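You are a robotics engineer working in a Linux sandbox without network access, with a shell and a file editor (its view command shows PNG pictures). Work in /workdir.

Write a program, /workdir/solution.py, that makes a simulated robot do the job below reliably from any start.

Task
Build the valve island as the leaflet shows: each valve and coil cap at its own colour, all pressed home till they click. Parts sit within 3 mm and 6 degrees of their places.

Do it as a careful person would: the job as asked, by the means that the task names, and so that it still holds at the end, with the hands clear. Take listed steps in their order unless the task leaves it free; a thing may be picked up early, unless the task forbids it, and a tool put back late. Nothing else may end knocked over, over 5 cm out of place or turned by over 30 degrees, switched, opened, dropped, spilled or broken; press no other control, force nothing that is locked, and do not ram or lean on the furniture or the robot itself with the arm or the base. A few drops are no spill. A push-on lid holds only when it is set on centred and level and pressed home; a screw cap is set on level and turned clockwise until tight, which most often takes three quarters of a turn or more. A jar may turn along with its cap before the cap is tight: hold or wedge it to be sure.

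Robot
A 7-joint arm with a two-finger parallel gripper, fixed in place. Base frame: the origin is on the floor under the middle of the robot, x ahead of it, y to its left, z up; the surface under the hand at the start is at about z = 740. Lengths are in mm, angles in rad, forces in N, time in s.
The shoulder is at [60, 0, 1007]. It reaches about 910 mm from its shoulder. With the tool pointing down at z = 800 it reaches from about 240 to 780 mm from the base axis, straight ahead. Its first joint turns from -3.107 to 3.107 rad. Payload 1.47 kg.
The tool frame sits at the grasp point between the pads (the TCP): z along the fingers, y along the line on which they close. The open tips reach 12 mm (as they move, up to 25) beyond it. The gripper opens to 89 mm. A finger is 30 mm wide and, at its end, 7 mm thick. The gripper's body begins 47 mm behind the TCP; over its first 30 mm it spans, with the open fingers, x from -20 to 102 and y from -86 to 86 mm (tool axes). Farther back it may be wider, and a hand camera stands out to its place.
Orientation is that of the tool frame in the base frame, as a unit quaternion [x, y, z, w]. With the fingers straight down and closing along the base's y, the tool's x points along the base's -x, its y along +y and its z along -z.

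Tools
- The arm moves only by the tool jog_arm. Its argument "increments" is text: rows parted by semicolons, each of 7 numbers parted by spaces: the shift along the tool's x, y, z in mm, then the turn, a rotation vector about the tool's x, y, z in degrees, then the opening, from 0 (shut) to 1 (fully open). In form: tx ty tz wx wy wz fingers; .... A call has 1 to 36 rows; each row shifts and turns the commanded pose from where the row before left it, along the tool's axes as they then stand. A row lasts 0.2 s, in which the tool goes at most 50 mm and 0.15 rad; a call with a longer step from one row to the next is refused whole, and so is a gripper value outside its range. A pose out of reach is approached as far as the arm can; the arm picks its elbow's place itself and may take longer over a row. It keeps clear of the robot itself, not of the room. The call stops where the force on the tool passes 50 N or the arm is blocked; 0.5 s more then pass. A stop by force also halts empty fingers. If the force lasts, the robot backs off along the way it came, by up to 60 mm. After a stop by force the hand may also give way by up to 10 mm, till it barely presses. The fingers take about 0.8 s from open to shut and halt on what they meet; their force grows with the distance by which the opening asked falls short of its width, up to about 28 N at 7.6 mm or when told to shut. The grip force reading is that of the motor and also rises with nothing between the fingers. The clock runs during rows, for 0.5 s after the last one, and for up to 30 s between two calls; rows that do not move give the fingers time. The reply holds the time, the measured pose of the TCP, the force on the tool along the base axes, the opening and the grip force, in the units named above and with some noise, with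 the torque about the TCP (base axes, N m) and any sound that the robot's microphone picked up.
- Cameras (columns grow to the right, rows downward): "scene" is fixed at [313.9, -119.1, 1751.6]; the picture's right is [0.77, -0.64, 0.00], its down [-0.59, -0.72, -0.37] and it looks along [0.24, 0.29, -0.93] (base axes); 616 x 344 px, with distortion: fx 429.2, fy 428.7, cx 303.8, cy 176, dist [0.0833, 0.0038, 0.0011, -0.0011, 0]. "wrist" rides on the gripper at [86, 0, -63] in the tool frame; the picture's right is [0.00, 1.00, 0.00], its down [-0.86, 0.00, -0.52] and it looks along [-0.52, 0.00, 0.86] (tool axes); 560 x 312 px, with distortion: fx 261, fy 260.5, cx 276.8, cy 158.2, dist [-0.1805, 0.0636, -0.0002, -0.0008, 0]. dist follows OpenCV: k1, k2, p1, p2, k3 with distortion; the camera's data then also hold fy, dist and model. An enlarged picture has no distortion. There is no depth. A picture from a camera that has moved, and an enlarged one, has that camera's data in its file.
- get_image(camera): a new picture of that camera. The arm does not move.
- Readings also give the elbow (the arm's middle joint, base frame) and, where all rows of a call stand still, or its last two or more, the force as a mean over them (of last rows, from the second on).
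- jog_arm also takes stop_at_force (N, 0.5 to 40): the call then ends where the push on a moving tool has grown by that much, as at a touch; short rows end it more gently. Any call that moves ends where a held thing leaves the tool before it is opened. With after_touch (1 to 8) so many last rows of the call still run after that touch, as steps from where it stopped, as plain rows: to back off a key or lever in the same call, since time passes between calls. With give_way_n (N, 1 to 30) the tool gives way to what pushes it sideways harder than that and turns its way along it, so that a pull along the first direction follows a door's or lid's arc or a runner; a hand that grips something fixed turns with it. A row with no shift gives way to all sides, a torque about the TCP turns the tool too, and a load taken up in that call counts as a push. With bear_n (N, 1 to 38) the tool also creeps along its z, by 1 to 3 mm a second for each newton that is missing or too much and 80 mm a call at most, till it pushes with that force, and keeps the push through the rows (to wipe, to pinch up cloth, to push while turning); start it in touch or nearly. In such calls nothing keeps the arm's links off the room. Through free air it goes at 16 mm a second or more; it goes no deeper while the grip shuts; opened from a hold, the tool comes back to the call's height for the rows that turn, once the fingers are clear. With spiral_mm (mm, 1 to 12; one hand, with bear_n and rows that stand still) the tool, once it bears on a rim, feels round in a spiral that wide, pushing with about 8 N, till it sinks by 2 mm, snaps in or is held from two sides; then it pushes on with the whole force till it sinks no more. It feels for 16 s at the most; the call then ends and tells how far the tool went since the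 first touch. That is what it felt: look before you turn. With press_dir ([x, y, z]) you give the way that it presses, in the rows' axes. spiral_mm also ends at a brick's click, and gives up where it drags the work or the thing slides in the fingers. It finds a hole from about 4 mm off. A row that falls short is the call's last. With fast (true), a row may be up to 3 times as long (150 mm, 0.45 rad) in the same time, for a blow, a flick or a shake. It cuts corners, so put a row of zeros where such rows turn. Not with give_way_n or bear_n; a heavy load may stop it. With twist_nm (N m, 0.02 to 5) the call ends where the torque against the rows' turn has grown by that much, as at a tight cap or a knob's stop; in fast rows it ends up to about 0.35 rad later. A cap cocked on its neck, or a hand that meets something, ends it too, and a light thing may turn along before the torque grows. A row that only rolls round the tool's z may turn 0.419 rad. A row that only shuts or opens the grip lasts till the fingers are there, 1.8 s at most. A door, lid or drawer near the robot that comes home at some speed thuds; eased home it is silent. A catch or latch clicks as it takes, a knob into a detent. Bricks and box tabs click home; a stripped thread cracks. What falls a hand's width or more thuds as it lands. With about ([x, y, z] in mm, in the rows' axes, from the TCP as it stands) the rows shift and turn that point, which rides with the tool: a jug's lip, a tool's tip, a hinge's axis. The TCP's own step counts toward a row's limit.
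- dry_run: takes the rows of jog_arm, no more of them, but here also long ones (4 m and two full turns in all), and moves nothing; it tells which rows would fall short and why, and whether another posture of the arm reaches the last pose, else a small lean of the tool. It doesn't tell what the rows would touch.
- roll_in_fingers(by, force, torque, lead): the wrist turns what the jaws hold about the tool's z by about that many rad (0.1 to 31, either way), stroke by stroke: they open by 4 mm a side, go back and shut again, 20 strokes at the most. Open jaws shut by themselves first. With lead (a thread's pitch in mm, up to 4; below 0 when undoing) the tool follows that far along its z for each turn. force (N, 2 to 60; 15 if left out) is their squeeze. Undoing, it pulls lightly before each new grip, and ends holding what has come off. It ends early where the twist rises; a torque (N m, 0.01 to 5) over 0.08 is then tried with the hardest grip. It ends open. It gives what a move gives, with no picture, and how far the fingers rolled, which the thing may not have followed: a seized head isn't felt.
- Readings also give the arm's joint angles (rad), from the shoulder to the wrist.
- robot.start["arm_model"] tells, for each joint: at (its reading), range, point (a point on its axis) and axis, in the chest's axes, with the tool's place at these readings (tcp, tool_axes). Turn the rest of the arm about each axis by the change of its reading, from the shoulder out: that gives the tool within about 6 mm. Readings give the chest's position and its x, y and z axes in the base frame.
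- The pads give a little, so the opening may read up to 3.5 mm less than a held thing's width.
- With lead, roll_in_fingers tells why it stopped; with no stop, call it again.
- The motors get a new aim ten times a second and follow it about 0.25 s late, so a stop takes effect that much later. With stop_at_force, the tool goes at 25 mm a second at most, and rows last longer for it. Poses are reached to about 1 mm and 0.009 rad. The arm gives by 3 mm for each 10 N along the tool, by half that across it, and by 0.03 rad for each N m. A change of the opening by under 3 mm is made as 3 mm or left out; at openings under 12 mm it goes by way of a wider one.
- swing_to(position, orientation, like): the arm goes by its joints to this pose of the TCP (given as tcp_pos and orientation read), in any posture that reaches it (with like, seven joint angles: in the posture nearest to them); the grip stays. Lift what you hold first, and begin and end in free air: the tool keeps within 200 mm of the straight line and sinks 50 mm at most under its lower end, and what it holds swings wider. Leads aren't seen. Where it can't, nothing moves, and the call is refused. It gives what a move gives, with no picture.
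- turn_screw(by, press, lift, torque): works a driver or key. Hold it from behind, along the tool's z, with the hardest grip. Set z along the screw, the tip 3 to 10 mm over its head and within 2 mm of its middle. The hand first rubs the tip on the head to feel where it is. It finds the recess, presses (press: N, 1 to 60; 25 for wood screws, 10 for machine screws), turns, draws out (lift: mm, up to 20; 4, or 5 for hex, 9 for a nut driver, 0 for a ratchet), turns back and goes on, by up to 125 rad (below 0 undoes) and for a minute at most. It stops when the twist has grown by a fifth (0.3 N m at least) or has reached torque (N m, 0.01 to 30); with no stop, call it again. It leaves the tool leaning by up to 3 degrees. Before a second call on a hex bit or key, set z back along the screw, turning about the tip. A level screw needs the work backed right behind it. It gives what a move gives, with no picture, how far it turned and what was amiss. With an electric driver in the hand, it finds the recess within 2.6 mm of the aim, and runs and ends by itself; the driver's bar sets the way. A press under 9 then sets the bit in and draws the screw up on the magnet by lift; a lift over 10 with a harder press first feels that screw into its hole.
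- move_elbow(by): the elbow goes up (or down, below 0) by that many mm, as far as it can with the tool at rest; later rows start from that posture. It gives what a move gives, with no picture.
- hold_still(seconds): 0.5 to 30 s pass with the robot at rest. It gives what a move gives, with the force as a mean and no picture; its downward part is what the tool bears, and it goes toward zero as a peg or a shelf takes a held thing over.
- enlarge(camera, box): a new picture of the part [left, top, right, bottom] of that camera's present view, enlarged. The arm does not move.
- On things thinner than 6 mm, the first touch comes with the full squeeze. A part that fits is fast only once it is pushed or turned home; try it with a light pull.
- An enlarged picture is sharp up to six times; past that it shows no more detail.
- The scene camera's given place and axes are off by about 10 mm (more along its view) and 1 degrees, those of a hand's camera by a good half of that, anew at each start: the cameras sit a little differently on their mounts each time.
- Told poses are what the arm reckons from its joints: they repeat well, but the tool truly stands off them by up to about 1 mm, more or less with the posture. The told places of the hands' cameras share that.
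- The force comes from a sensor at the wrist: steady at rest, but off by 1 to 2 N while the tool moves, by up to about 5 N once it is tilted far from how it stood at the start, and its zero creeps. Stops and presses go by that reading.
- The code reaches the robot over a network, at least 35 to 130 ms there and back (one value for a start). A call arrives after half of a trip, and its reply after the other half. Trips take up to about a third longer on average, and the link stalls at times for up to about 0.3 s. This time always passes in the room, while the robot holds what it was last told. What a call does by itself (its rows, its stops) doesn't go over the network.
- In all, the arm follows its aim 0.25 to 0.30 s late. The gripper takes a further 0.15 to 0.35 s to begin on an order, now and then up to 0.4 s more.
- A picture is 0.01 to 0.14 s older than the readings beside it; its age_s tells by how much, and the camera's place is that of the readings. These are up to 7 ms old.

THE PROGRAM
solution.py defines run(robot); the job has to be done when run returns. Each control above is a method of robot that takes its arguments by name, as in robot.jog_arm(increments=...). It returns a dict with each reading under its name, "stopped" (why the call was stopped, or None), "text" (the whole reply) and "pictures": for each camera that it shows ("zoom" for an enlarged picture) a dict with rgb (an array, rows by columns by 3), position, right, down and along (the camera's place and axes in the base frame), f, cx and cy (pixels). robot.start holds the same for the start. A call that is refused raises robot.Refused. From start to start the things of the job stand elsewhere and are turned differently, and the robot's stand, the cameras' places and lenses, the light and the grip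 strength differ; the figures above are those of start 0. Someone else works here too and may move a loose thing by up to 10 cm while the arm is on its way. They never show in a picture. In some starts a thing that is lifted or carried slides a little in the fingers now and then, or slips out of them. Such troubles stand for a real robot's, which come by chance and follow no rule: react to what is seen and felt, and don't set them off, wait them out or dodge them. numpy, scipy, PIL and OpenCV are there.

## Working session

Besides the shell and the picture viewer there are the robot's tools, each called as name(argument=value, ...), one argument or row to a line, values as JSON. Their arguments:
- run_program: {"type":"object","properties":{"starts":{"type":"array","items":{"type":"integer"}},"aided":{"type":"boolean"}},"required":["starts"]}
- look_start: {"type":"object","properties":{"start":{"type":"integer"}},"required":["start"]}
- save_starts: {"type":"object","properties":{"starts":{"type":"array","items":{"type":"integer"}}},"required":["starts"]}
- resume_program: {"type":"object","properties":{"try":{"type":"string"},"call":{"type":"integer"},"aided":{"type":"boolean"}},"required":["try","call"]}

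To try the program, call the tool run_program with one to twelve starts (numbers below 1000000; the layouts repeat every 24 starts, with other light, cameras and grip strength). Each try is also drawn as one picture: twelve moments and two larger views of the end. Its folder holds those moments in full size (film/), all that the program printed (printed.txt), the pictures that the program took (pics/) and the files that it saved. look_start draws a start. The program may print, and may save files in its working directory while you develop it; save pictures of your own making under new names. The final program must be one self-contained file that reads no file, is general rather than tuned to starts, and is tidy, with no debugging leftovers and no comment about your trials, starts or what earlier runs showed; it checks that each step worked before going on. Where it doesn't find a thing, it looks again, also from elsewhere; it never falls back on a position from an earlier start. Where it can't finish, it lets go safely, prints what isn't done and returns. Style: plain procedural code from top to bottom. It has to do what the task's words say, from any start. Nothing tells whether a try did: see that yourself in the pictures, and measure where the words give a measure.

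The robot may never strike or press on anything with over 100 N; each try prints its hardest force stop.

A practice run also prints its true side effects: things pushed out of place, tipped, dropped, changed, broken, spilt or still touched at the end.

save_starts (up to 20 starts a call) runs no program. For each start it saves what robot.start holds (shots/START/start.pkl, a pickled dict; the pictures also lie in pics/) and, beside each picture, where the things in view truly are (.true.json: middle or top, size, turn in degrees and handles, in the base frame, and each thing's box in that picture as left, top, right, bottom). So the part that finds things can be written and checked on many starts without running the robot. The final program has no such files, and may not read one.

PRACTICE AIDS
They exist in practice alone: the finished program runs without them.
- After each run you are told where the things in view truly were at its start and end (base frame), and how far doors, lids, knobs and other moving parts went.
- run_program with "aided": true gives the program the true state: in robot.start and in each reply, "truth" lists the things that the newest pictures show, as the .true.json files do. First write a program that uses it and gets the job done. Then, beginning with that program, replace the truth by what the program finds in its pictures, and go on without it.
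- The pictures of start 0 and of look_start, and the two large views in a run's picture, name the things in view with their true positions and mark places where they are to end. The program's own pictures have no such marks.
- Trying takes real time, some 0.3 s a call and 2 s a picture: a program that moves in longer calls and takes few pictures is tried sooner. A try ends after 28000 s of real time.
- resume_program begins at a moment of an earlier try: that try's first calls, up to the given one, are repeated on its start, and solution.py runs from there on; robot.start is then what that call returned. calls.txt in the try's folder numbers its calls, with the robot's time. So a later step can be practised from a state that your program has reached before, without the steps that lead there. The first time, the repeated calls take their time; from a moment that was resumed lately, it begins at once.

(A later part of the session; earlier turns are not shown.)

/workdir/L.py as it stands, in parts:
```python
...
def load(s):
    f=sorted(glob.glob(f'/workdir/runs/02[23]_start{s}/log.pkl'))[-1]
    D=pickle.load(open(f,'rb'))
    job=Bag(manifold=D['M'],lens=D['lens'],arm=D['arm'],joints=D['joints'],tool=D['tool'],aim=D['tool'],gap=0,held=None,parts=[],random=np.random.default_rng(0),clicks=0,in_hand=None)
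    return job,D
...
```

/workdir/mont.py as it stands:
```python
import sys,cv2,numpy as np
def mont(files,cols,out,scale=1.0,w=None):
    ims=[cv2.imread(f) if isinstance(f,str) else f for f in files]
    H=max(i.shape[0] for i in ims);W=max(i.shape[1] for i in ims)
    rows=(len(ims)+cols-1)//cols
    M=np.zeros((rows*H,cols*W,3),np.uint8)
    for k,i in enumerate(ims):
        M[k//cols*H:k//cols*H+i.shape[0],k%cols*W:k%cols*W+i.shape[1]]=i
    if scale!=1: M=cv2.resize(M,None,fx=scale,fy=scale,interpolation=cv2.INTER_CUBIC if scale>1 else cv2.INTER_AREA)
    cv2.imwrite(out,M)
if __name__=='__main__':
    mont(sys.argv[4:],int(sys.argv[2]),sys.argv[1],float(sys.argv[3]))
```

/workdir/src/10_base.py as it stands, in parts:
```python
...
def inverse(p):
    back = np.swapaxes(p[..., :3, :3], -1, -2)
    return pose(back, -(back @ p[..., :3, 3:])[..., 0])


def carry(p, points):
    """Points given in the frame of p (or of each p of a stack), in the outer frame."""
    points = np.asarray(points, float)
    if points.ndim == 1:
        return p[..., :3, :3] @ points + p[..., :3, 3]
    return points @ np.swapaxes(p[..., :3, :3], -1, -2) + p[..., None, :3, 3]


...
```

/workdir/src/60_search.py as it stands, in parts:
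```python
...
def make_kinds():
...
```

```bash
cd /workdir && cat src/55_table.py src/60_search.py; cat L.py; cat /tmp/main.py; cat survey_test.py
```

```text
# ---------------------------------------------------------------- the table, the boards and all that is foreign

def floor_plan(job, views, layer_of, height, cell):
    """A layer of each view, as it falls on the map at this height over the table (nan: not in sight)."""
    cells = grid(*(np.arange(0, size, cell) for size in MAP_SIZE)) + MAP_CORNER
    points = carry(job.manifold, np.c_[cells, np.full(len(cells), height - MANIFOLD_HEIGHT)])
    plans = []
    for view in views:
        layer = np.where(view.materials == MATERIALS.index("hand"), np.nan, layer_of(view)).astype(np.float32)
        plans.append(sample(layer, project(view, points).reshape(*-(-MAP_SIZE // cell), 2), outside=np.nan))
    return np.array(plans)


def mean_of(plans):
    return np.nansum(plans, axis=0) / np.maximum(np.isfinite(plans).sum(0), 1)


def colour_balance(job, views):
    """The gains that give the table in front of the manifold its usual colour."""
    points = carry(job.manifold, grid(range(-120, 121, 10), range(-200, -60, 10), [-MANIFOLD_HEIGHT]))
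    colours = np.concatenate([sample(view.rgb, project(view, points)[None])[0] for view in views]).astype(float)
    colours = colours[colours.min(1) > 45]
    return np.array(TABLE_COLOUR) / (np.median(colours / colours[:, 1:2], axis=0) * np.median(colours[:, 1]))


def likeliest(view, *materials):
    """Where one of these materials is what a picture most likely shows."""
    return np.isin(likelihoods()[:FOREIGN].argmax(0), [MATERIALS.index(m) for m in materials]).take(view.bins)


def find_boards(job, views):
    """The boards' solids and poses: dark plates with table around them and white rails or pins on them."""
    cell, found = 3, []
    table, plate, white = (
        mean_of(floor_plan(job, views, lambda view: likeliest(view, *materials), height, cell)).astype(np.float32)
        for materials, height in ((["table"], 0), (["board"], 9), (["white", "steel", "alloy"], 18)))

    def matched(layer, bodies, angle):
        marks = [footprint(carry(pose(turn(Z, angle)), body) / cell + 55, (111, 111)) for body in bodies]
        return cv2.filter2D(layer, -1, np.mean([mark / mark.sum() for mark in marks], axis=0).astype(np.float32))

    angles = np.arange(0, 360, 3)
    outline = grid((-76, 76), (-122, 122), [0])
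    beside = [grid((side * 79, side * 100), (-122, 122), [0]) for side in (-1, 1)]
    plates = np.tile([matched(0.5 * (plate - table), [outline], a) + matched(table, beside, a) for a in angles[:60]], (2, 1, 1))
    boards = board_solids()
    scores = plates + [[matched(white, [body.corners for body in solids[1:]], a) for a in angles] for solids in boards]
    while scores.max() > 1.1:
        DEBUG('board', scores.max())
        board, k, *place = np.unravel_index(scores.argmax(), scores.shape)
        rough = job.manifold @ pose(turn(Z, angles[k]), (*np.array(place) * cell + MAP_CORNER, -MANIFOLD_HEIGHT))
        level = (1, 1, 1e7, 1e11, 1e11, 1)
        found.append((boards[board], fit_edges(shape(boards[board], 4), rough, views, (6, 5, 4, 3, 3, 2), level)))
        scores[board] = scores[..., np.linalg.norm(np.indices(table.shape).T - place, axis=2).T * cell < 140] = 0
    return found


def foreign_ground(job, views):
    """The map's cells under large things that are not of this kit, such as a wall or the leaflet.

    A cell that no picture shows counts like the nearest one that does.
    """
    plans = floor_plan(job, views, lambda view: likeliest(view, "table"), 0, 1)
    unseen = ndimage.maximum_filter(np.isnan(plans).all(0), 15)
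    nearest = ndimage.distance_transform_edt(unseen, return_distances=False, return_indices=True)
    covered = ndimage.binary_fill_holes(ndimage.median_filter(~(plans > 0.9).any(0), 5))[tuple(nearest)]
    own = ndimage.maximum_filter(height_map(job, job.fixtures) > -MANIFOLD_HEIGHT, 9)
    return ndimage.grey_opening(ndimage.grey_closing(covered & ~own, 9), 65)


def map_table(job, views):
    """Finds the boards and what is foreign, and notes their heights."""
    job.fixtures, job.foreign = [(manifold_solids(), job.manifold)], np.zeros(MAP_SIZE, bool)
    for view in views:
        imagine(job, view, [])
    job.fixtures += find_boards(job, views)
    job.foreign = foreign_ground(job, views)
    heights = height_map(job, job.fixtures)
    job.ground = as_room(job, [ndimage.grey_opening(heights, 25)])
    job.standing = np.where(ndimage.maximum_filter(job.foreign, 5), np.float32(SKY), heights)


# ---------------------------------------------------------------- finding the parts

DIRECTIONS = unit(np.random.default_rng(0).normal(size=(300, 3)))
CUBE_TURNS = Rotation.create_group("O").as_matrix()


def make_kind(name, solids, core, lookalikes):
    """What the search needs to know of a kind of part; core is the solid that catches the eye."""
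    form = shape(solids, 1.0)
    rough = shape(solids, form.radius / 13)
    faces, middle = rough.faces, (solids[core].corners.min(0) + solids[core].corners.max(0)) / 2
    shown = [faces.area * np.maximum(0, faces.normal @ d) * ~hidden(solids, faces.at, 1e4 * d) for d in DIRECTIONS]
    return Bag(name=name, solids=solids, form=form, rough=rough, shown=np.array(shown, np.float32), middle=middle,
               core=solids[core], hull=form.corners[ConvexHull(form.corners).vertices], lookalikes=pose(lookalikes, middle - lookalikes @ middle),
               materials=np.array([MATERIALS.index(body.material) for body in solids])[faces.solid])


def make_kinds():
    rolls = turn(Z, np.arange(0, 60, 15))
    flips = turn(X, np.array([0, 180]))
    kinds = [make_kind("coil", coil_solids(), 0, CUBE_TURNS), make_kind("elbow", elbow_solids(), 2, CUBE_TURNS),
             make_kind("silencer", silencer_solids(), 2, np.concatenate([flip @ rolls for flip in flips]))]
    for colour in STATIONS:
        kinds += [make_kind(f"{colour} valve", valve_solids(colour), 0, CUBE_TURNS),
                  make_kind(f"{colour} cap", cap_solids(colour), 0, np.concatenate([flips, turn(X, np.array([90, 270])), turn(Y, np.array([90, 270]))]))]
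    return {kind.name: kind for kind in kinds}


def pixel_indices(view, x, y, z):
    """Indices into the flat picture for points in the camera's frame, and which of the points are in sight."""
    height, width = view.bins.shape
    scale = np.float32(view.f) / np.maximum(z, 1)
    u = np.clip(x * scale + np.float32(view.centre[0] + 0.5), 0, width - 1).astype(np.int32)
    v = np.clip(y * scale + np.float32(view.centre[1] + 0.5), 0, height - 1).astype(np.int32)
    where = v * width + u
    return where, view.nearness.take(where) * (np.maximum(z, 4) - 2) < 1


def rough_scores(kind, poses, views):
    """How well the colours of a part in each of many poses explain the views."""
    points = np.c_[kind.rough.faces.at, np.ones(len(kind.materials))].T.astype(np.float32)
    total = np.zeros(len(poses))
    for view in views:
        to_camera = inverse(view.pose) @ poses
        shown = kind.shown[((inverse(to_camera)[:, :3, 3] - kind.middle) @ DIRECTIONS.T).argmax(1)]
        where, visible = pixel_indices(view, *np.swapaxes(to_camera[:, :3], 0, 1).astype(np.float32) @ points)
        total += (shown * visible * gain(view, kind.materials, where)).sum(1)
    return total


def raised(job, kind, poses):
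    """Poses lifted out of the table and the plates on it, where they sink in."""
    return shifted(poses, np.maximum(0, intrusion(job.ground, poses, kind.hull, 0) - 1)[:, None] * Z)


def climb(job, kind, poses, views, steps):
    """Improves poses by random trials of a falling size (in mm), and thins them out. The best comes first."""
    for step, keep in steps:
        shifts, twists = job.random.normal(size=(2, len(poses) * 24, 3)) * step * job.random.random((2, len(poses) * 24, 1))
        turns = Rotation.from_rotvec(twists / kind.form.radius * 1.5).as_matrix()
        moves = pose(turns, kind.middle - turns @ kind.middle + shifts).reshape(len(poses), -1, 4, 4)
        moves[:, 0] = np.eye(4)
        trials = raised(job, kind, (poses[:, None] @ moves).reshape(-1, 4, 4)).reshape(moves.shape)
        scores = rough_scores(kind, trials.reshape(-1, 4, 4), views).reshape(len(poses), -1)
        order = np.argsort(-scores.max(1))[:keep]
        poses = trials[order, scores.argmax(1)[order]]
    return poses


def judge(kind, placed, views):
    """How well a pose explains the views: a score to rank poses by, and the shares of colours and edges that fit."""
    area = fitting = colour_score = length = matched = 0.0
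    for view in views:
        scale = np.linalg.norm(view.pose[:3, 3] - carry(placed, kind.middle)) / view.f
        nearness, materials = view.nearness / np.float32(1.004), np.full(view.bins.shape, -1, np.int8)
        paint(view, kind.solids, placed, nearness, materials)
        where = np.flatnonzero(materials >= 0)
        gains = gain(view, materials.take(where).astype(int), where) * scale ** 2
        area, fitting, colour_score = area + len(where) * scale ** 2, fitting + (gains > 0).sum() * scale ** 2, colour_score + gains.sum()
        k = seen_edges(kind.form, placed, view)
        if len(k):
            m = edge_matches(kind.form, placed, view, k, max(3, int(1.5 / scale)))
            length, matched = length + m.length.sum() * scale, matched + m.length @ m.merit * scale
    return Bag(pose=placed, score=colour_score + 8 * (matched - 0.35 * length), area=area,
               colours=fitting / max(area, 1), edges=matched / max(length, 1))


def settle(job, kind, placed, views):
    """The best fit among a pose and those that look like it."""
    rivals = climb(job, kind, placed @ kind.lookalikes, views, [(3, 24), (3, 16), (2, 12), (2, 8), (1, 8), (1, 6)])
    fitted = np.array([fit_edges(kind.form, p, views, (3, 2.5, 2, 1.5, 1.2, 1)) for p in [placed, *rivals]])
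    fits = [judge(kind, p, views) for p in raised(job, kind, fitted)]
    return max(fits, key=lambda fit: fit.score)


def fit_at(job, kind, point, views):
    """The best fit of a part whose core lies near a point."""
    turns = Rotation.random(2000, job.random).as_matrix()
    poses = raised(job, kind, pose(turns, point - turns @ kind.middle))
    poses = poses[np.argsort(-rough_scores(kind, poses, views))[:40]]
    best = climb(job, kind, poses, views, [(6, 40), (6, 30), (5, 20), (4, 14), (4, 10), (3, 6), (3, 4), (2, 3), (2, 2), (1, 1)])
    return settle(job, kind, best[0], views)


def likely_places(kind, views, points, count):
    """Those of the points where most of the views show a patch of the colour of a part's core."""
    size = np.sort(np.ptp(kind.core.corners, axis=0))[1]
    total, seen = np.zeros((2, len(points)))
    for view in views:
        everywhere = np.arange(view.bins.size).reshape(view.bins.shape)
        patches = np.maximum(gain(view, MATERIALS.index(kind.core.material), everywhere), -0.5)
        width = int(0.7 * size * view.f / np.linalg.norm(view.pose[:3, 3] - points, axis=1).min()) | 1
        patches = cv2.blur(cv2.blur(patches, (width,) * 2), (width,) * 2)
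        where, visible = pixel_indices(view, *carry(inverse(view.pose), points).T)
        total, seen = total + visible * patches.take(where), seen + visible
    merit, places = total / (seen + 1), []
    while len(places) < count and merit.max() > 0.1:
        if places and merit.max() < 0.4 * top:
            break
        top = top if places else merit.max()
        places.append(points[merit.argmax()])
        merit[np.linalg.norm((points - places[-1])[:, :2], axis=1) < 25] = 0
    return places


def best_views(views, point, count=5):
    """Views that show a point well, each from another place."""
    chosen = []
    for view in sorted(views, key=lambda v: np.abs(project(v, point) / v.bins.shape[::-1] - 0.5).max()):
        apart = all(np.linalg.norm(view.pose[:3, 3] - other.pose[:3, 3]) > 10 for other in chosen)
        if apart and in_sight(view, point[None])[0]:
            chosen.append(view)
    return sorted(chosen, key=lambda v: np.linalg.norm(v.pose[:3, 3] - point) / v.f)[:count]


def convincing(fit):
    return bool(fit.area > 150 and fit.colours > 0.55 and fit.edges > 0.3)


def search_points(job):
    """Points over all the free table, where the middle of a loose part may be."""
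    cells = grid(*(range(0, size, 4) for size in MAP_SIZE)).astype(int)
    cells = cells[(job.standing[tuple(cells.T)] < SKY) & (np.abs(cells[:, 0] + MAP_CORNER[0]) < 470)]
    ground = job.ground.layers[0][tuple(cells.T)]
    return np.concatenate([carry(job.manifold, np.c_[cells + MAP_CORNER, ground + rise]) for rise in (8, 16, 26)])


def find_missing(job, views, points):
    """Looks in the views for each part whose place is not known."""
    for view in views:
        imagine(job, view, placed_parts(job))
    for part in job.parts:
        if part.pose is None and part is not job.held:
            fits = []
            for place in likely_places(part.kind, views, points, 3):
                chosen = best_views(views, place)
                if chosen:
                    fit = fit_at(job, part.kind, place, chosen)
                    fits += [(fit.score / (len(chosen) + 0.5), fit)] * convincing(fit)
                    fit.views = chosen
            if fits:
                part.fit = max(fits, key=lambda entry: entry[0])[1]
                part.pose = part.fit.pose
                for view in views:
                    add_to(view, [(part.kind.solids, part.pose)])
import glob,pickle,time,sys
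from mont import mont
def DEBUG(*a): print(*a)
for f in sorted(glob.glob('/workdir/src/[0-9]*.py')): exec(compile(open(f).read(),f,'exec'))
def draw_solids(im,view,placed,solids,col=(255,0,255),s=1):
    for b in solids:
        h=cv2.convexHull((((project(view,carry(placed,b.corners))+.5)*s-.5)*16).astype(np.int32))
        cv2.polylines(im,[h],True,col,1,cv2.LINE_AA,4)
    return im
def load(s):
    f=sorted(glob.glob(f'/workdir/runs/02[23]_start{s}/log.pkl'))[-1]
    D=pickle.load(open(f,'rb'))
    job=Bag(manifold=D['M'],lens=D['lens'],arm=D['arm'],joints=D['joints'],tool=D['tool'],aim=D['tool'],gap=0,held=None,parts=[],random=np.random.default_rng(0),clicks=0,in_hand=None)
    return job,D
def up(im):  # map array (x,y) -> picture
    return np.ascontiguousarray(np.swapaxes(im,0,1)[::-1])
def paint0(view, near, solids, placed):
    to_part = inverse(placed) @ view.pose
    h,w=near.shape
    u,v=np.meshgrid(np.arange(w),np.arange(h)); rays=np.stack([(u-view.centre[0])/view.f,(v-view.centre[1])/view.f,np.ones_like(u)]).reshape(3,-1).astype(np.float32)
    for b in solids:
        hgt=b.planes[:,:3]@to_part[:3,3]+b.planes[:,3]
        s=(-(b.planes[:,:3]@to_part[:3,:3])/hgt[:,None]).astype(np.float32)@rays
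        e=s[hgt>0].min(0); l=s[hgt<0].max(0,initial=0)
        np.maximum(near,(e*(e>l)).reshape(h,w),out=near)
def prep0(v):
    v.edges=edge_field(v); v.nearness=np.zeros(v.rgb.shape[:2],np.float32)
    if hasattr(v,'tool'):
        g=round(v.gap/4)*4; paint0(v,v.nearness,hand_shape(g,g).fingers,v.tool)
    return v
def draw(model, placed, v, half=None, scale=2, im=None, col=(255,0,255), gamma=0.75):
    k = seen_edges(model, placed, v)
    if im is None: im = cv2.resize((255*(v.rgb[:, :, ::-1]/255.)**gamma).astype(np.uint8), None, fx=scale, fy=scale, interpolation=cv2.INTER_CUBIC)
    e = model.edges
    a, b = [(project(v, carry(placed, e.at[k] + s * e.along[k] * e.length[k, None])) + .5) * scale - .5 for s in (-.25, .25)]
    for p, q in zip(a, b): cv2.line(im, tuple((p * 16).astype(int).tolist()), tuple((q * 16).astype(int).tolist()), col, 1, cv2.LINE_AA, 4)
    if half:
        c = (project(v, carry(placed, model.middle)) * scale).astype(int)
        im = cv2.getRectSubPix(im, (2 * half, 2 * half), (float(c[0]), float(c[1])))
    return im
import inspect as _insp
def defaults(f): return {k:float(v.default)+0.013 for k,v in _insp.signature(f).parameters.items()}
def measure(make, params, free, sets, rounds=5, stiff=(1,)*6, shift=1.0, wide=6):
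    from scipy.spatial import cKDTree
    for it in range(rounds):
        model = make(**params); d = {}
        for name in free:
            m2 = make(**{**params, name: params[name] + 1e-3})
            dist, j = cKDTree(m2.edges.at).query(model.edges.at)
            d[name] = (m2.edges.at[j] - model.edges.at) * (dist < 0.01)[:, None] / 1e-3
        nv = sum(len(s[1]) for s in sets); N = len(free) + 6 * len(sets) + 2 * nv
        H = np.diag(np.r_[np.ones(len(free)), np.tile(stiff,len(sets)), np.full(2*nv,shift)]); b = np.zeros(N); iv = 0
        for i, s in enumerate(sets):
            for v in s[1]:
                reach = wide if it < 2 else 3
                k = seen_edges(model, s[0], v); o = len(free) + 6 * len(sets) + 2 * iv; iv += 1
                if len(k)==0: continue
                m = edge_matches(model, s[0], v, k, reach)
                J = np.c_[np.stack([(m.rates[:,:3]*d[n][k]).sum(1) for n in free],1), m.rates, m.normal]
                idx = np.r_[np.arange(len(free)), len(free)+6*i+np.arange(6), o, o+1]
                w = m.merit*m.length / (1 + (m.offset / (reach / 3)) ** 2)
                H[np.ix_(idx,idx)] += J.T @ (J * w[:, None]); b[idx] += J.T @ (w * m.offset)
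        x = np.linalg.solve(H, b); iv = 0
        for j, name in enumerate(free): params[name] += x[j]
        for i, s in enumerate(sets):
            s[0] = nudged(s[0], x[len(free) + 6 * i:][:6])
            for v in s[1]:
                o = len(free) + 6 * len(sets) + 2 * iv; v.centre = v.centre + x[o:o + 2]; iv += 1
    print({k: round(float(v), 2) for k, v in params.items()})
    return make(**params)
ORDER=[f'{c} valve' for c in STATIONS]+['coil']*4+['elbow']+['silencer']*2+[f'{c} cap' for c in STATIONS]
def tname(n): return {'coil':'solenoid coil','elbow':'inlet elbow','silencer':'bronze silencer'}.get(n,n.replace(' cap',' coil cap'))
def versus(kind,P,truth):
    n=kind.name; c=carry(P,kind.middle if n=='coil' else kind.form.middle)
    T=[t for t in truth if t['name']==tname(n)]
    if not T: return Bag(e=-1,dt=0,dy=0,tilt=0,t={'tilt':-1})
    t=min(T,key=lambda t:np.linalg.norm(c-t['centre'])); tilt=np.degrees(np.arccos(P[2,2].clip(-1,1)))
    dy=(bearing_of(P[:3,0])-t['yaw']+180)%360-180
    if n.endswith('cap') or n=='silencer' or abs(P[2,0])>.9: dy=0
    return Bag(e=np.linalg.norm(c-t['centre']),dt=tilt-t['tilt'],dy=dy,tilt=tilt,t=t)

import pickle
def DEBUG(*a): print(*[np.round(x,1) if isinstance(x,float) else x for x in a]) if a[0]!='cal' else None
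class Spy:
    def __init__(s, r): s.r = r; s.truth = {}
    def __getattr__(s, n):
        a = getattr(s.r, n)
        if n != 'enlarge': return a
        def f(**k):
            out = a(**k)
            t = out.get('truth') or []
            for x in (t['things'] if isinstance(t, dict) else t): s.truth[(x['name'], tuple(x['centre']))] = x
            return out
        return f
def run(robot):
    robot = Spy(robot)
    job = begin(robot)
    find_manifold(job)
    tiles = survey(job)
    print(len(tiles), job.manifold[:3, 3].round(1), bearing_of(job.manifold[:3, 0]).round(2))
    pickle.dump(dict(tiles=tiles, cal=job.cal, M=job.manifold, lens=job.lens, arm=job.arm, truth=list(robot.truth.values()), joints=job.joints, tool=job.tool), open('log.pkl', 'wb'))
from L import *
import L; L.DEBUG=lambda *a:B.append(round(float(a[1]),2))
K=make_kinds()
for s in map(int,sys.argv[1:]):
    job,D=load(s); t0=time.time(); B=[]
    V=D['tiles']; job.balance=colour_balance(job,V)
    for v in V: develop(job,v)
    map_table(job,V)
    job.parts=[Bag(kind=K[n],pose=None) for n in ORDER]
    find_missing(job,V,search_points(job))
    out=[]; ims=[]; line=f'{s}: {B}'
    for p in job.parts:
        k=p.kind; n=k.name
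        if p.pose is None: line+=f' {n} MISSING;'; continue
        f=p.fit; r=versus(k,p.pose,D['truth']); c=carry(p.pose,k.middle)
        if r.e>4 or abs(r.dt)>(25 if 'cap' in n else 12) or abs(r.dy)>12: line+=f' [{n} e{r.e:.0f} tilt {r.tilt:.0f}/{r.t["tilt"]} dy{r.dy:.0f} c{f.colours:.2f} e{f.edges:.2f}]'
        out.append(Bag(name=n,pose=f.pose,colours=f.colours,edges=f.edges,score=f.score,truth=r.t,e=r.e,dt=r.dt,dy=r.dy))
        ims+=[draw(k.form,f.pose,v,80,scale=160/(2.2*k.form.radius*v.f/np.linalg.norm(v.pose[:3,3]-c))) for v in (f.views*2)[:2]]
    print(line,f'{time.time()-t0:.0f}s',flush=True)
    mont(ims,10,f'v/s{s}.png')
    pickle.dump(dict(parts=out,fixtures=job.fixtures,foreign=job.foreign,balance=job.balance,ground=job.ground,standing=job.standing),open(f'fits/{s}.pkl','wb'))
```

View /workdir/start0/pics/000_scene.png

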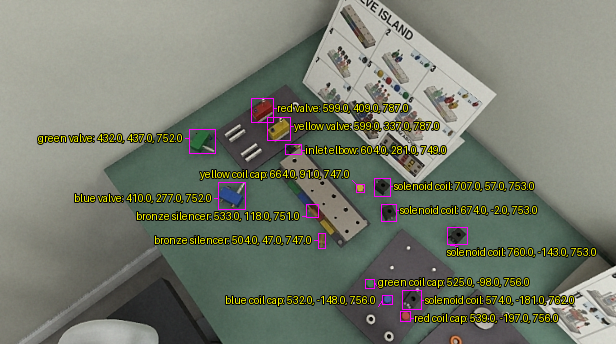

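```bash
cd /workdir && ls; ls v | head -50; cat t2.py; cat /tmp/exp_lib.py; cat mont.py; python3 -c "
import pickle,json
t=json.load(open('shots/0/pics/000_scene.true.json'))
print(json.dumps(t)[:1800])"
```

```text
L.py
ba.py
em.py
fit0.py
fits
lib0.py
meas.py
mont.py
old
par.sh
pics
runs
shots
solution.py
src
start0
sub.py
survey_test.py
t.py
t1.py
t2.py
t3.py
tr.py
v
a.png
b.png
c.png
s0.png
s1.png
s10.png
s11.png
s12.png
s13.png
s14.png
s15.png
s16.png
s17.png
s18.png
s19.png
s2.png
s20.png
s21.png
s22.png
s23.png
s3.png
s4.png
s5.png
s6.png
s7.png
s8.png
s9.png
from L import *
K=make_kinds(); ims=[]
for s in map(int,sys.argv[1:]):
    job,D=load(s); F=pickle.load(open(f'fits/{s}.pkl','rb')); job.balance=F['balance']
    x,y=np.indices(MAP_SIZE)+MAP_CORNER[:,None,None]
    P=carry(job.manifold,np.c_[x.ravel(),y.ravel(),np.full(x.size,-20)]).reshape(*MAP_SIZE,3)
    best=np.full(MAP_SIZE,1e9); out=np.zeros((*MAP_SIZE,3),np.uint8)
    for v in D['tiles']:
        imagine(develop(job,v),[])
        uv=project(v,P.reshape(-1,3)).reshape(*MAP_SIZE,2)
        ok=sample((v.materials==0).astype(np.float32),uv)>0.99
        d=np.linalg.norm(P[...,:2]-v.pose[:2,3],axis=2)+0.02*np.linalg.norm(uv-v.centre,axis=2)
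        m=ok&(d<best); best[m]=d[m]; out[m]=sample(v.colours.clip(0,255).astype(np.uint8),uv)[m]
    out[F['foreign']>0,0]//=2
    im=up(out[...,::-1])
    for p in F['parts']:
        c=carry(inverse(job.manifold),carry(p.pose,K[p.name].form.middle)); q=(int(c[0]-MAP_CORNER[0]),int(MAP_SIZE[1]-(c[1]-MAP_CORNER[1])))
        cv2.circle(im,q,22,(0,0,255) if p.e>6 else (0,255,0),1); cv2.putText(im,f'{p.name[:7]} {c[2]:.0f}',q,0,.45,(0,255,255))
    cv2.putText(im,str(s),(5,30),0,1,(0,0,255),2); ims.append(im)
mont(ims,2,'v/a.png',0.8)

import pickle
def rows_to(a, b, opening, step=40, turn_step=0.13):
    d = step_between(a, b)
    n = int(max(1, np.ceil(np.linalg.norm(d[:3]) / step), np.ceil(np.linalg.norm(d[3:]) / turn_step)))
    ps = [nudged(a, d * k / n) for k in range(n + 1)]
    return [[*s[:3], *np.degrees(s[3:]), opening] for s in (step_between(p, q) for p, q in zip(ps, ps[1:]))]
def jog(job, rows, tag='', **kw):
    r = note(job, job.robot.jog_arm(increments=";".join(" ".join(f"{v:.4f}" for v in row) for row in rows), **kw))
    if tag: print(tag, '|', short(r))
    job.log.append((tag, r['text']))
    return r
def line(job, goal, op, tag='', step=40, **kw):
    return jog(job, rows_to(job.tool, goal, op, step), tag, **kw)
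def pic(job, name, dist=0):
    job.log.append((name, snap_at(job, carry(job.tool, [0, 0, 25]), 50)))
def down(place, yaw_x):
    return pose(frame_along(-Z, heading(yaw_x)), place)

def short(r):
    return f"{r['tcp_pos']} F{r.get('mean force', r['contact_force'])} gap {r['finger_gap']} " + ' ; '.join(l for l in r['text'].split('\n') if not l.startswith(('clock','tcp_pos','orient','contact_f','mean f','torque','finger_','joint','elbow','chest')))[:260]
def err(job, t):
    d = step_between(t, job.tool); return np.r_[d[:3], np.degrees(d[3:])].round(2).tolist()
def resume(robot):
    job = Bag(robot=robot, log=[], lens_error=np.eye(4)); note(job, robot.start)
    job.mount = pose(frame_along([-0.517,0,0.856], Y), [86.3,0,-64.4])
    job.lens = Bag(matrix=np.array([[261,0,276.8],[0,260.5,158.2],[0,0,1]]), dist=np.array([-0.1805,0.0636,0,0,0]), size=np.array([560.,312]))
    return job

def line(job, goal, op, tag='', step=40, **kw):
    r = jog(job, rows_to(job.cmd, goal, op, step), tag, **kw)
    job.cmd = job.tool.copy() if r['stopped'] else goal
    return r
def goto(job, goal):
    go(job, goal[None]); job.cmd = goal
def transfer(job, P, G, T, w, name, lift=100, depth=14, bear=30):
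    g = P @ G; t = T @ G
    op = (w + 14) / 89
    line(job, shifted(job.cmd, Z * (930 - job.cmd[2, 3])), op)
    goto(job, shifted(g, Z * 120))
    line(job, nudged(g, np.r_[0, 0, -40, 0, 0, 0]), op, stop_at_force=10); pic(job, name + ' pre')
    line(job, g, op, name + ' down', stop_at_force=10)
    jog(job, [[0,0,0,0,0,0,0]], 'shut')
    line(job, shifted(g, Z * 130), 0); pic(job, name + ' held')
    goto(job, shifted(t, Z * 110))
    line(job, shifted(t, Z * depth), 0, stop_at_force=10); pic(job, name + ' hover'); print(err(job, t))
    line(job, shifted(t, Z * -2), 0, 'touch', step=4, stop_at_force=4); print((job.tool[:3,3]-t[:3,3]).round(1))
    d = job.tool[:3, :3].T @ -Z
    jog(job, [[0]*7]*3, 'spiral', bear_n=bear, spiral_mm=4, press_dir=d.round(4).tolist()); print((job.tool[:3,3]-t[:3,3]).round(1)); job.cmd = job.tool.copy()
    pic(job, name + ' in')
    jog(job, [[0,0,0,0,0,0,(w+8)/89]], 'open')
    line(job, nudged(job.cmd, np.r_[0, 0, -60, 0, 0, 0]), (w+8)/89, stop_at_force=10); pic(job, name + ' end')
    pickle.dump(job.log, open('log.pkl', 'wb'))
def grip(point, approach, cam, tip=25):
    R = frame_along(approach, cam)
    return pose(R, np.array(point) - R[:, 2] * tip)
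import sys,cv2,numpy as np
def mont(files,cols,out,scale=1.0,w=None):
    ims=[cv2.imread(f) if isinstance(f,str) else f for f in files]
    H=max(i.shape[0] for i in ims);W=max(i.shape[1] for i in ims)
    rows=(len(ims)+cols-1)//cols
    M=np.zeros((rows*H,cols*W,3),np.uint8)
    for k,i in enumerate(ims):
        M[k//cols*H:k//cols*H+i.shape[0],k%cols*W:k%cols*W+i.shape[1]]=i
    if scale!=1: M=cv2.resize(M,None,fx=scale,fy=scale,interpolation=cv2.INTER_CUBIC if scale>1 else cv2.INTER_AREA)
    cv2.imwrite(out,M)
if __name__=='__main__':
    mont(sys.argv[4:],int(sys.argv[2]),sys.argv[1],float(sys.argv[3]))
{"time_s": 0.0, "things": [{"name": "solenoid coil", "centre": [674.0, -2.0, 753.0], "size": [24.0, 28.0, 26.0], "yaw": 163.0, "tilt": 0, "foot_top_z": [740.0, 766.0], "box": [381, 204, 396, 221]}, {"name": "solenoid coil", "centre": [574.0, -181.0, 762.0], "size": [24.0, 28.0, 26.0], "yaw": 101.0, "tilt": 0, "foot_top_z": [749.0, 775.0], "box": [402, 290, 421, 309]}, {"name": "solenoid coil", "centre": [707.0, 57.0, 753.0], "size": [24.0, 28.0, 26.0], "yaw": 10.0, "tilt": 0, "foot_top_z": [740.0, 766.0], "box": [374, 178, 390, 196]}, {"name": "solenoid coil", "centre": [760.0, -143.0, 753.0], "size": [24.0, 28.0, 26.0], "yaw": 95.0, "tilt": 0, "foot_top_z": [740.0, 766.0], "box": [447, 227, 467, 244]}, {"name": "green valve", "centre": [432.0, 437.0, 752.0], "size": [24.0, 54.0, 72.0], "yaw": -67.0, "tilt": 90, "foot_top_z": [740.0, 764.0], "box": [189, 129, 215, 153]}, {"name": "green coil cap", "centre": [525.0, -98.0, 756.0], "size": [19.0, 19.0, 14.0], "yaw": -82.0, "tilt": 0, "foot_top_z": [749.0, 763.0], "box": [365, 279, 374, 288]}, {"name": "blue valve", "centre": [410.0, 277.0, 752.0], "size": [24.0, 54.0, 72.0], "yaw": 23.0, "tilt": 90, "foot_top_z": [740.0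, 764.0], "box": [218, 182, 245, 209]}, {"name": "blue coil cap", "centre": [532.0, -148.0, 756.0], "size": [19.0, 19.0, 14.0], "yaw": -82.0, "tilt": 0, "foot_top_z": [749.0, 763.0], "box": [382, 295, 392, 304]}, {"name": "red valve", "centre": [599.0, 409.0, 787.0], "size": [24.0, 54.0, 72.0], "yaw": -90.0, "tilt": 0, "foot_top_z": [751.0, 823.0], "box": [251, 98, 273, 122]}, {"name": "red coil cap", "centre": [539.0, -197.0, 756.0], "size": [19.0, 19.0, 14.0], "yaw": -82.0, "tilt": 0, "foot_top_z": [749.0, 763.0], "box": [400, 311, 410, 321]}, {"name": "yellow valve", "centre": [599.0, 337.0, 787.0], "siz
```

```bash
cd /workdir && python3 t2.py 1 2 3 4 5 6 && python3 - <<'E'
from L import *
K=make_kinds()
from collections import Counter
for s in range(24):
    job,D=load(s); F=pickle.load(open(f'fits/{s}.pkl','rb'))
    out=[]
    for p in F['parts']:
        t=p.truth; c=carry(inverse(job.manifold),np.array(t['centre']))
        n=p.name.split()[-1][:3]
        out.append(f"{n}{t['tilt']}")
    print(s,' '.join(out))
E
```

```text
Traceback (most recent call last):
  File "/workdir/t2.py", line 9, in <module>
    imagine(develop(job,v),[])
    ~~~~~~~^^^^^^^^^^^^^^^^^^^
TypeError: imagine() missing 1 required positional argument: 'things'
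```

View /workdir/v/a.png

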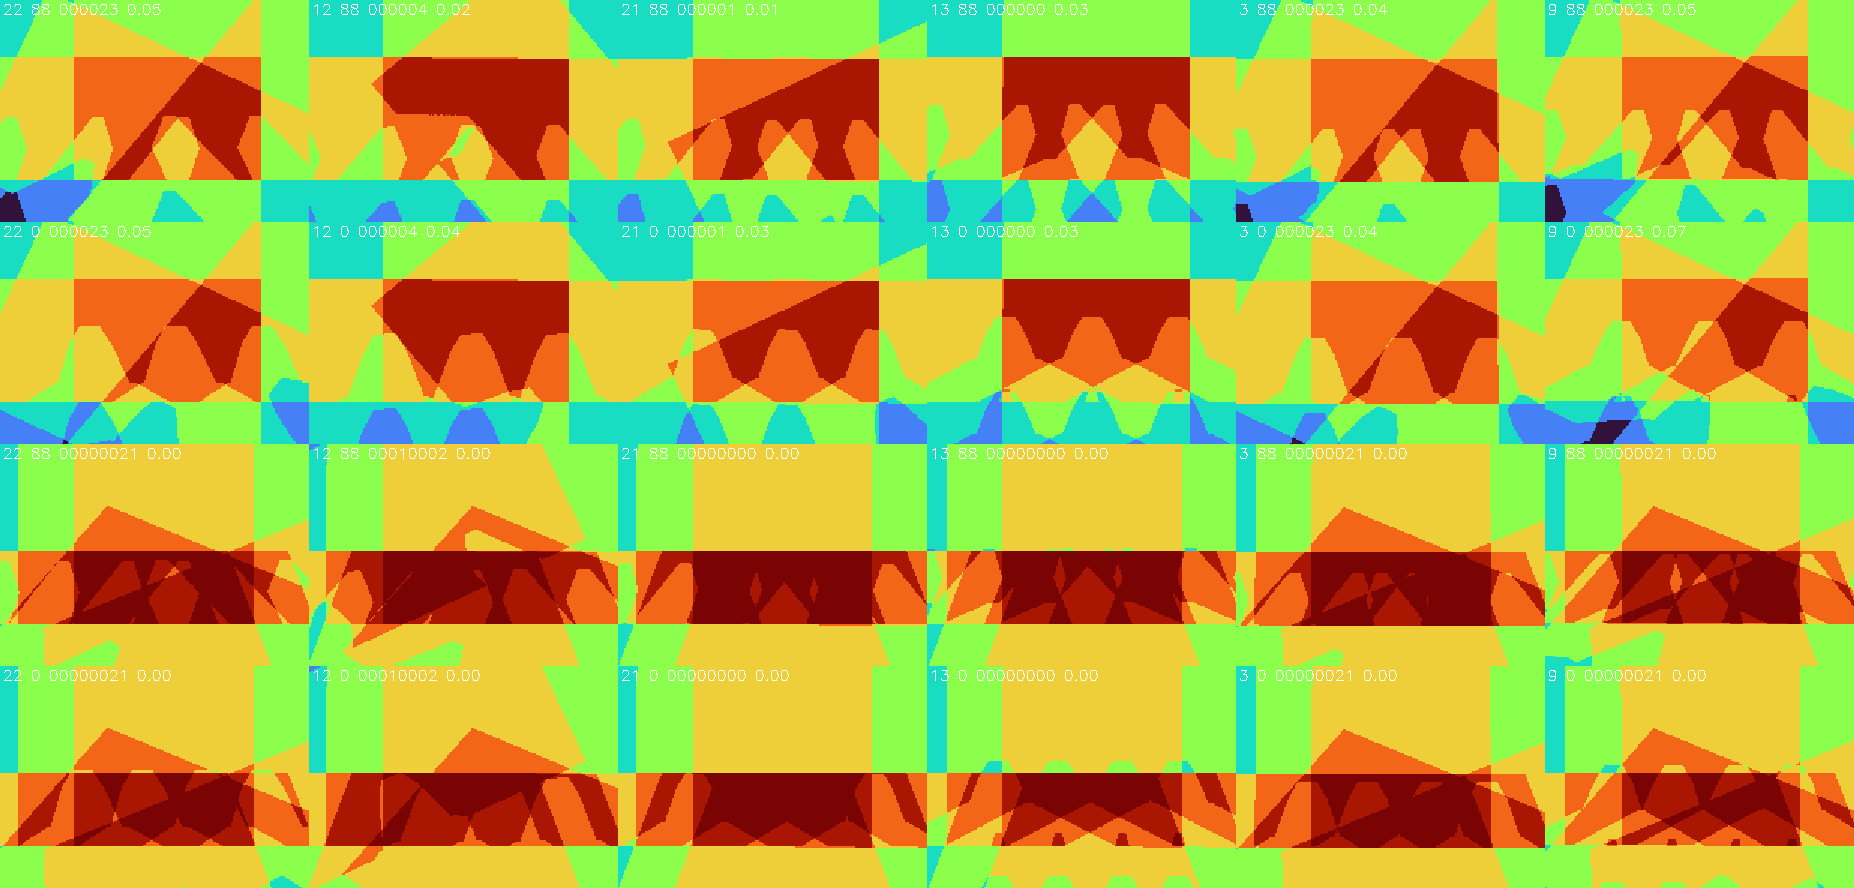

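```bash
cd /workdir && sed -i 's/imagine(develop(job,v),\[\])/imagine(job,develop(job,v),[])/; s/ok=sample((v.materials==0)/ok=sample((v.materials!=MATERIALS.index("hand"))/; s/job.balance=F\[.balance.\]/job.balance=F["balance"]; job.foreign=F["foreign"]>0; job.fixtures=[]/' t2.py && python3 t2.py 1 2 3 4 5 6 && python3 - <<'E'
from L import *
K=make_kinds()
for s in range(24):
    job,D=load(s); F=pickle.load(open(f'fits/{s}.pkl','rb'))
    out=[]
    for p in F['parts']:
        t=p.truth
        n=p.name.split()[-1][:3]
        out.append(f"{n}{t['tilt']}")
    print(s,' '.join(out))
E
```

```text
0 val90 val90 val0 val0 coi0 coi0 coi0 coi0 elb94 sil94 sil94 cap0 cap0 cap0 cap0
1 val64 val90 val0 val76 coi90 coi0 coi0 coi0 elb94 sil94 sil94 cap0 cap0 cap0 cap85
2 val81 val69 val88 val90 coi0 coi90 coi0 coi0 elb91 sil94 sil94 cap0 cap0 cap0 cap0
3 val83 val90 val89 val0 coi0 coi23 coi0 coi0 elb94 sil94 sil94 cap0 cap0 cap0 cap0
4 val99 val85 val74 val90 coi0 coi0 coi0 coi0 elb180 sil94 sil94 cap0 cap0 cap0 cap85
5 val87 val90 val90 val0 coi0 coi0 coi0 coi0 elb180 sil94 sil94 cap0 cap0 cap0 cap0
6 val90 val90 val90 val0 coi0 coi0 coi0 coi0 elb94 sil94 sil94 cap138 cap0 cap0 cap0
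7 val90 val88 val102 val90 coi0 coi26 coi0 coi0 elb180 sil94 sil94 cap0 cap0 cap0 cap16
8 val86 val95 val90 val52 coi0 coi90 coi0 coi0 elb180 sil94 sil94 cap0 cap0 cap0 cap0
9 val93 val90 val105 val0 coi0 coi0 coi0 coi0 elb94 sil94 sil94 cap0 cap0 cap0 cap0
10 val79 val90 val66 val91 coi0 coi0 coi0 coi0 elb94 sil94 sil94 cap0 cap0 cap0 cap0
11 val93 val47 val90 val90 coi0 coi21 coi0 coi0 elb86 sil94 sil94 cap0 cap0 cap0 cap0
12 val91 val106 val64 val87 coi0 coi0 coi0 coi0 elb180 sil94 sil94 cap0 cap0 cap0 cap0
13 val90 val99 val0 val90 coi0 coi21 coi0 coi0 elb67 sil94 sil94 cap0 cap0 cap0 cap0
14 val0 val0 val0 val90 coi0 coi0 coi0 coi27 elb94 sil94 sil94 cap0 cap0 cap0 cap0
15 val82 val90 val90 val82 coi10 coi0 coi0 coi0 elb180 sil94 sil96 cap0 cap0 cap0 cap0
16 val62 val75 val90 val71 coi0 coi0 coi90 coi0 elb78 sil94 sil94 cap0 cap0 cap0 cap19
17 val88 val78 val90 val88 coi0 coi0 coi0 coi0 elb180 sil94 sil94 cap0 cap0 cap0 cap0
18 val90 val90 val0 val90 coi0 coi0 coi0 coi0 elb94 sil94 sil94 cap0 cap0 cap0 cap0
19 val111 val0 val90 val87 coi0 coi0 coi0 coi0 elb94 sil94 sil94 cap0 cap0 cap0 cap0
20 val69 val64 val90 val90 coi0 coi0 coi0 coi0 elb95 sil94 sil94 cap0 cap0 cap0 cap0
21 val63 val94 val90 val83 coi0 coi21 coi0 coi0 elb180 sil94 sil78 cap0 cap0 cap0 cap22
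22 val90 val90 val99 val84 coi0 coi0 coi0 coi0 elb91 sil94 sil94 cap0 cap0 cap0 cap0
23 val90 val90 val0 val0 coi0 coi0 coi0 coi0 elb180 sil94 sil94 cap180 cap0 cap0 cap0
```

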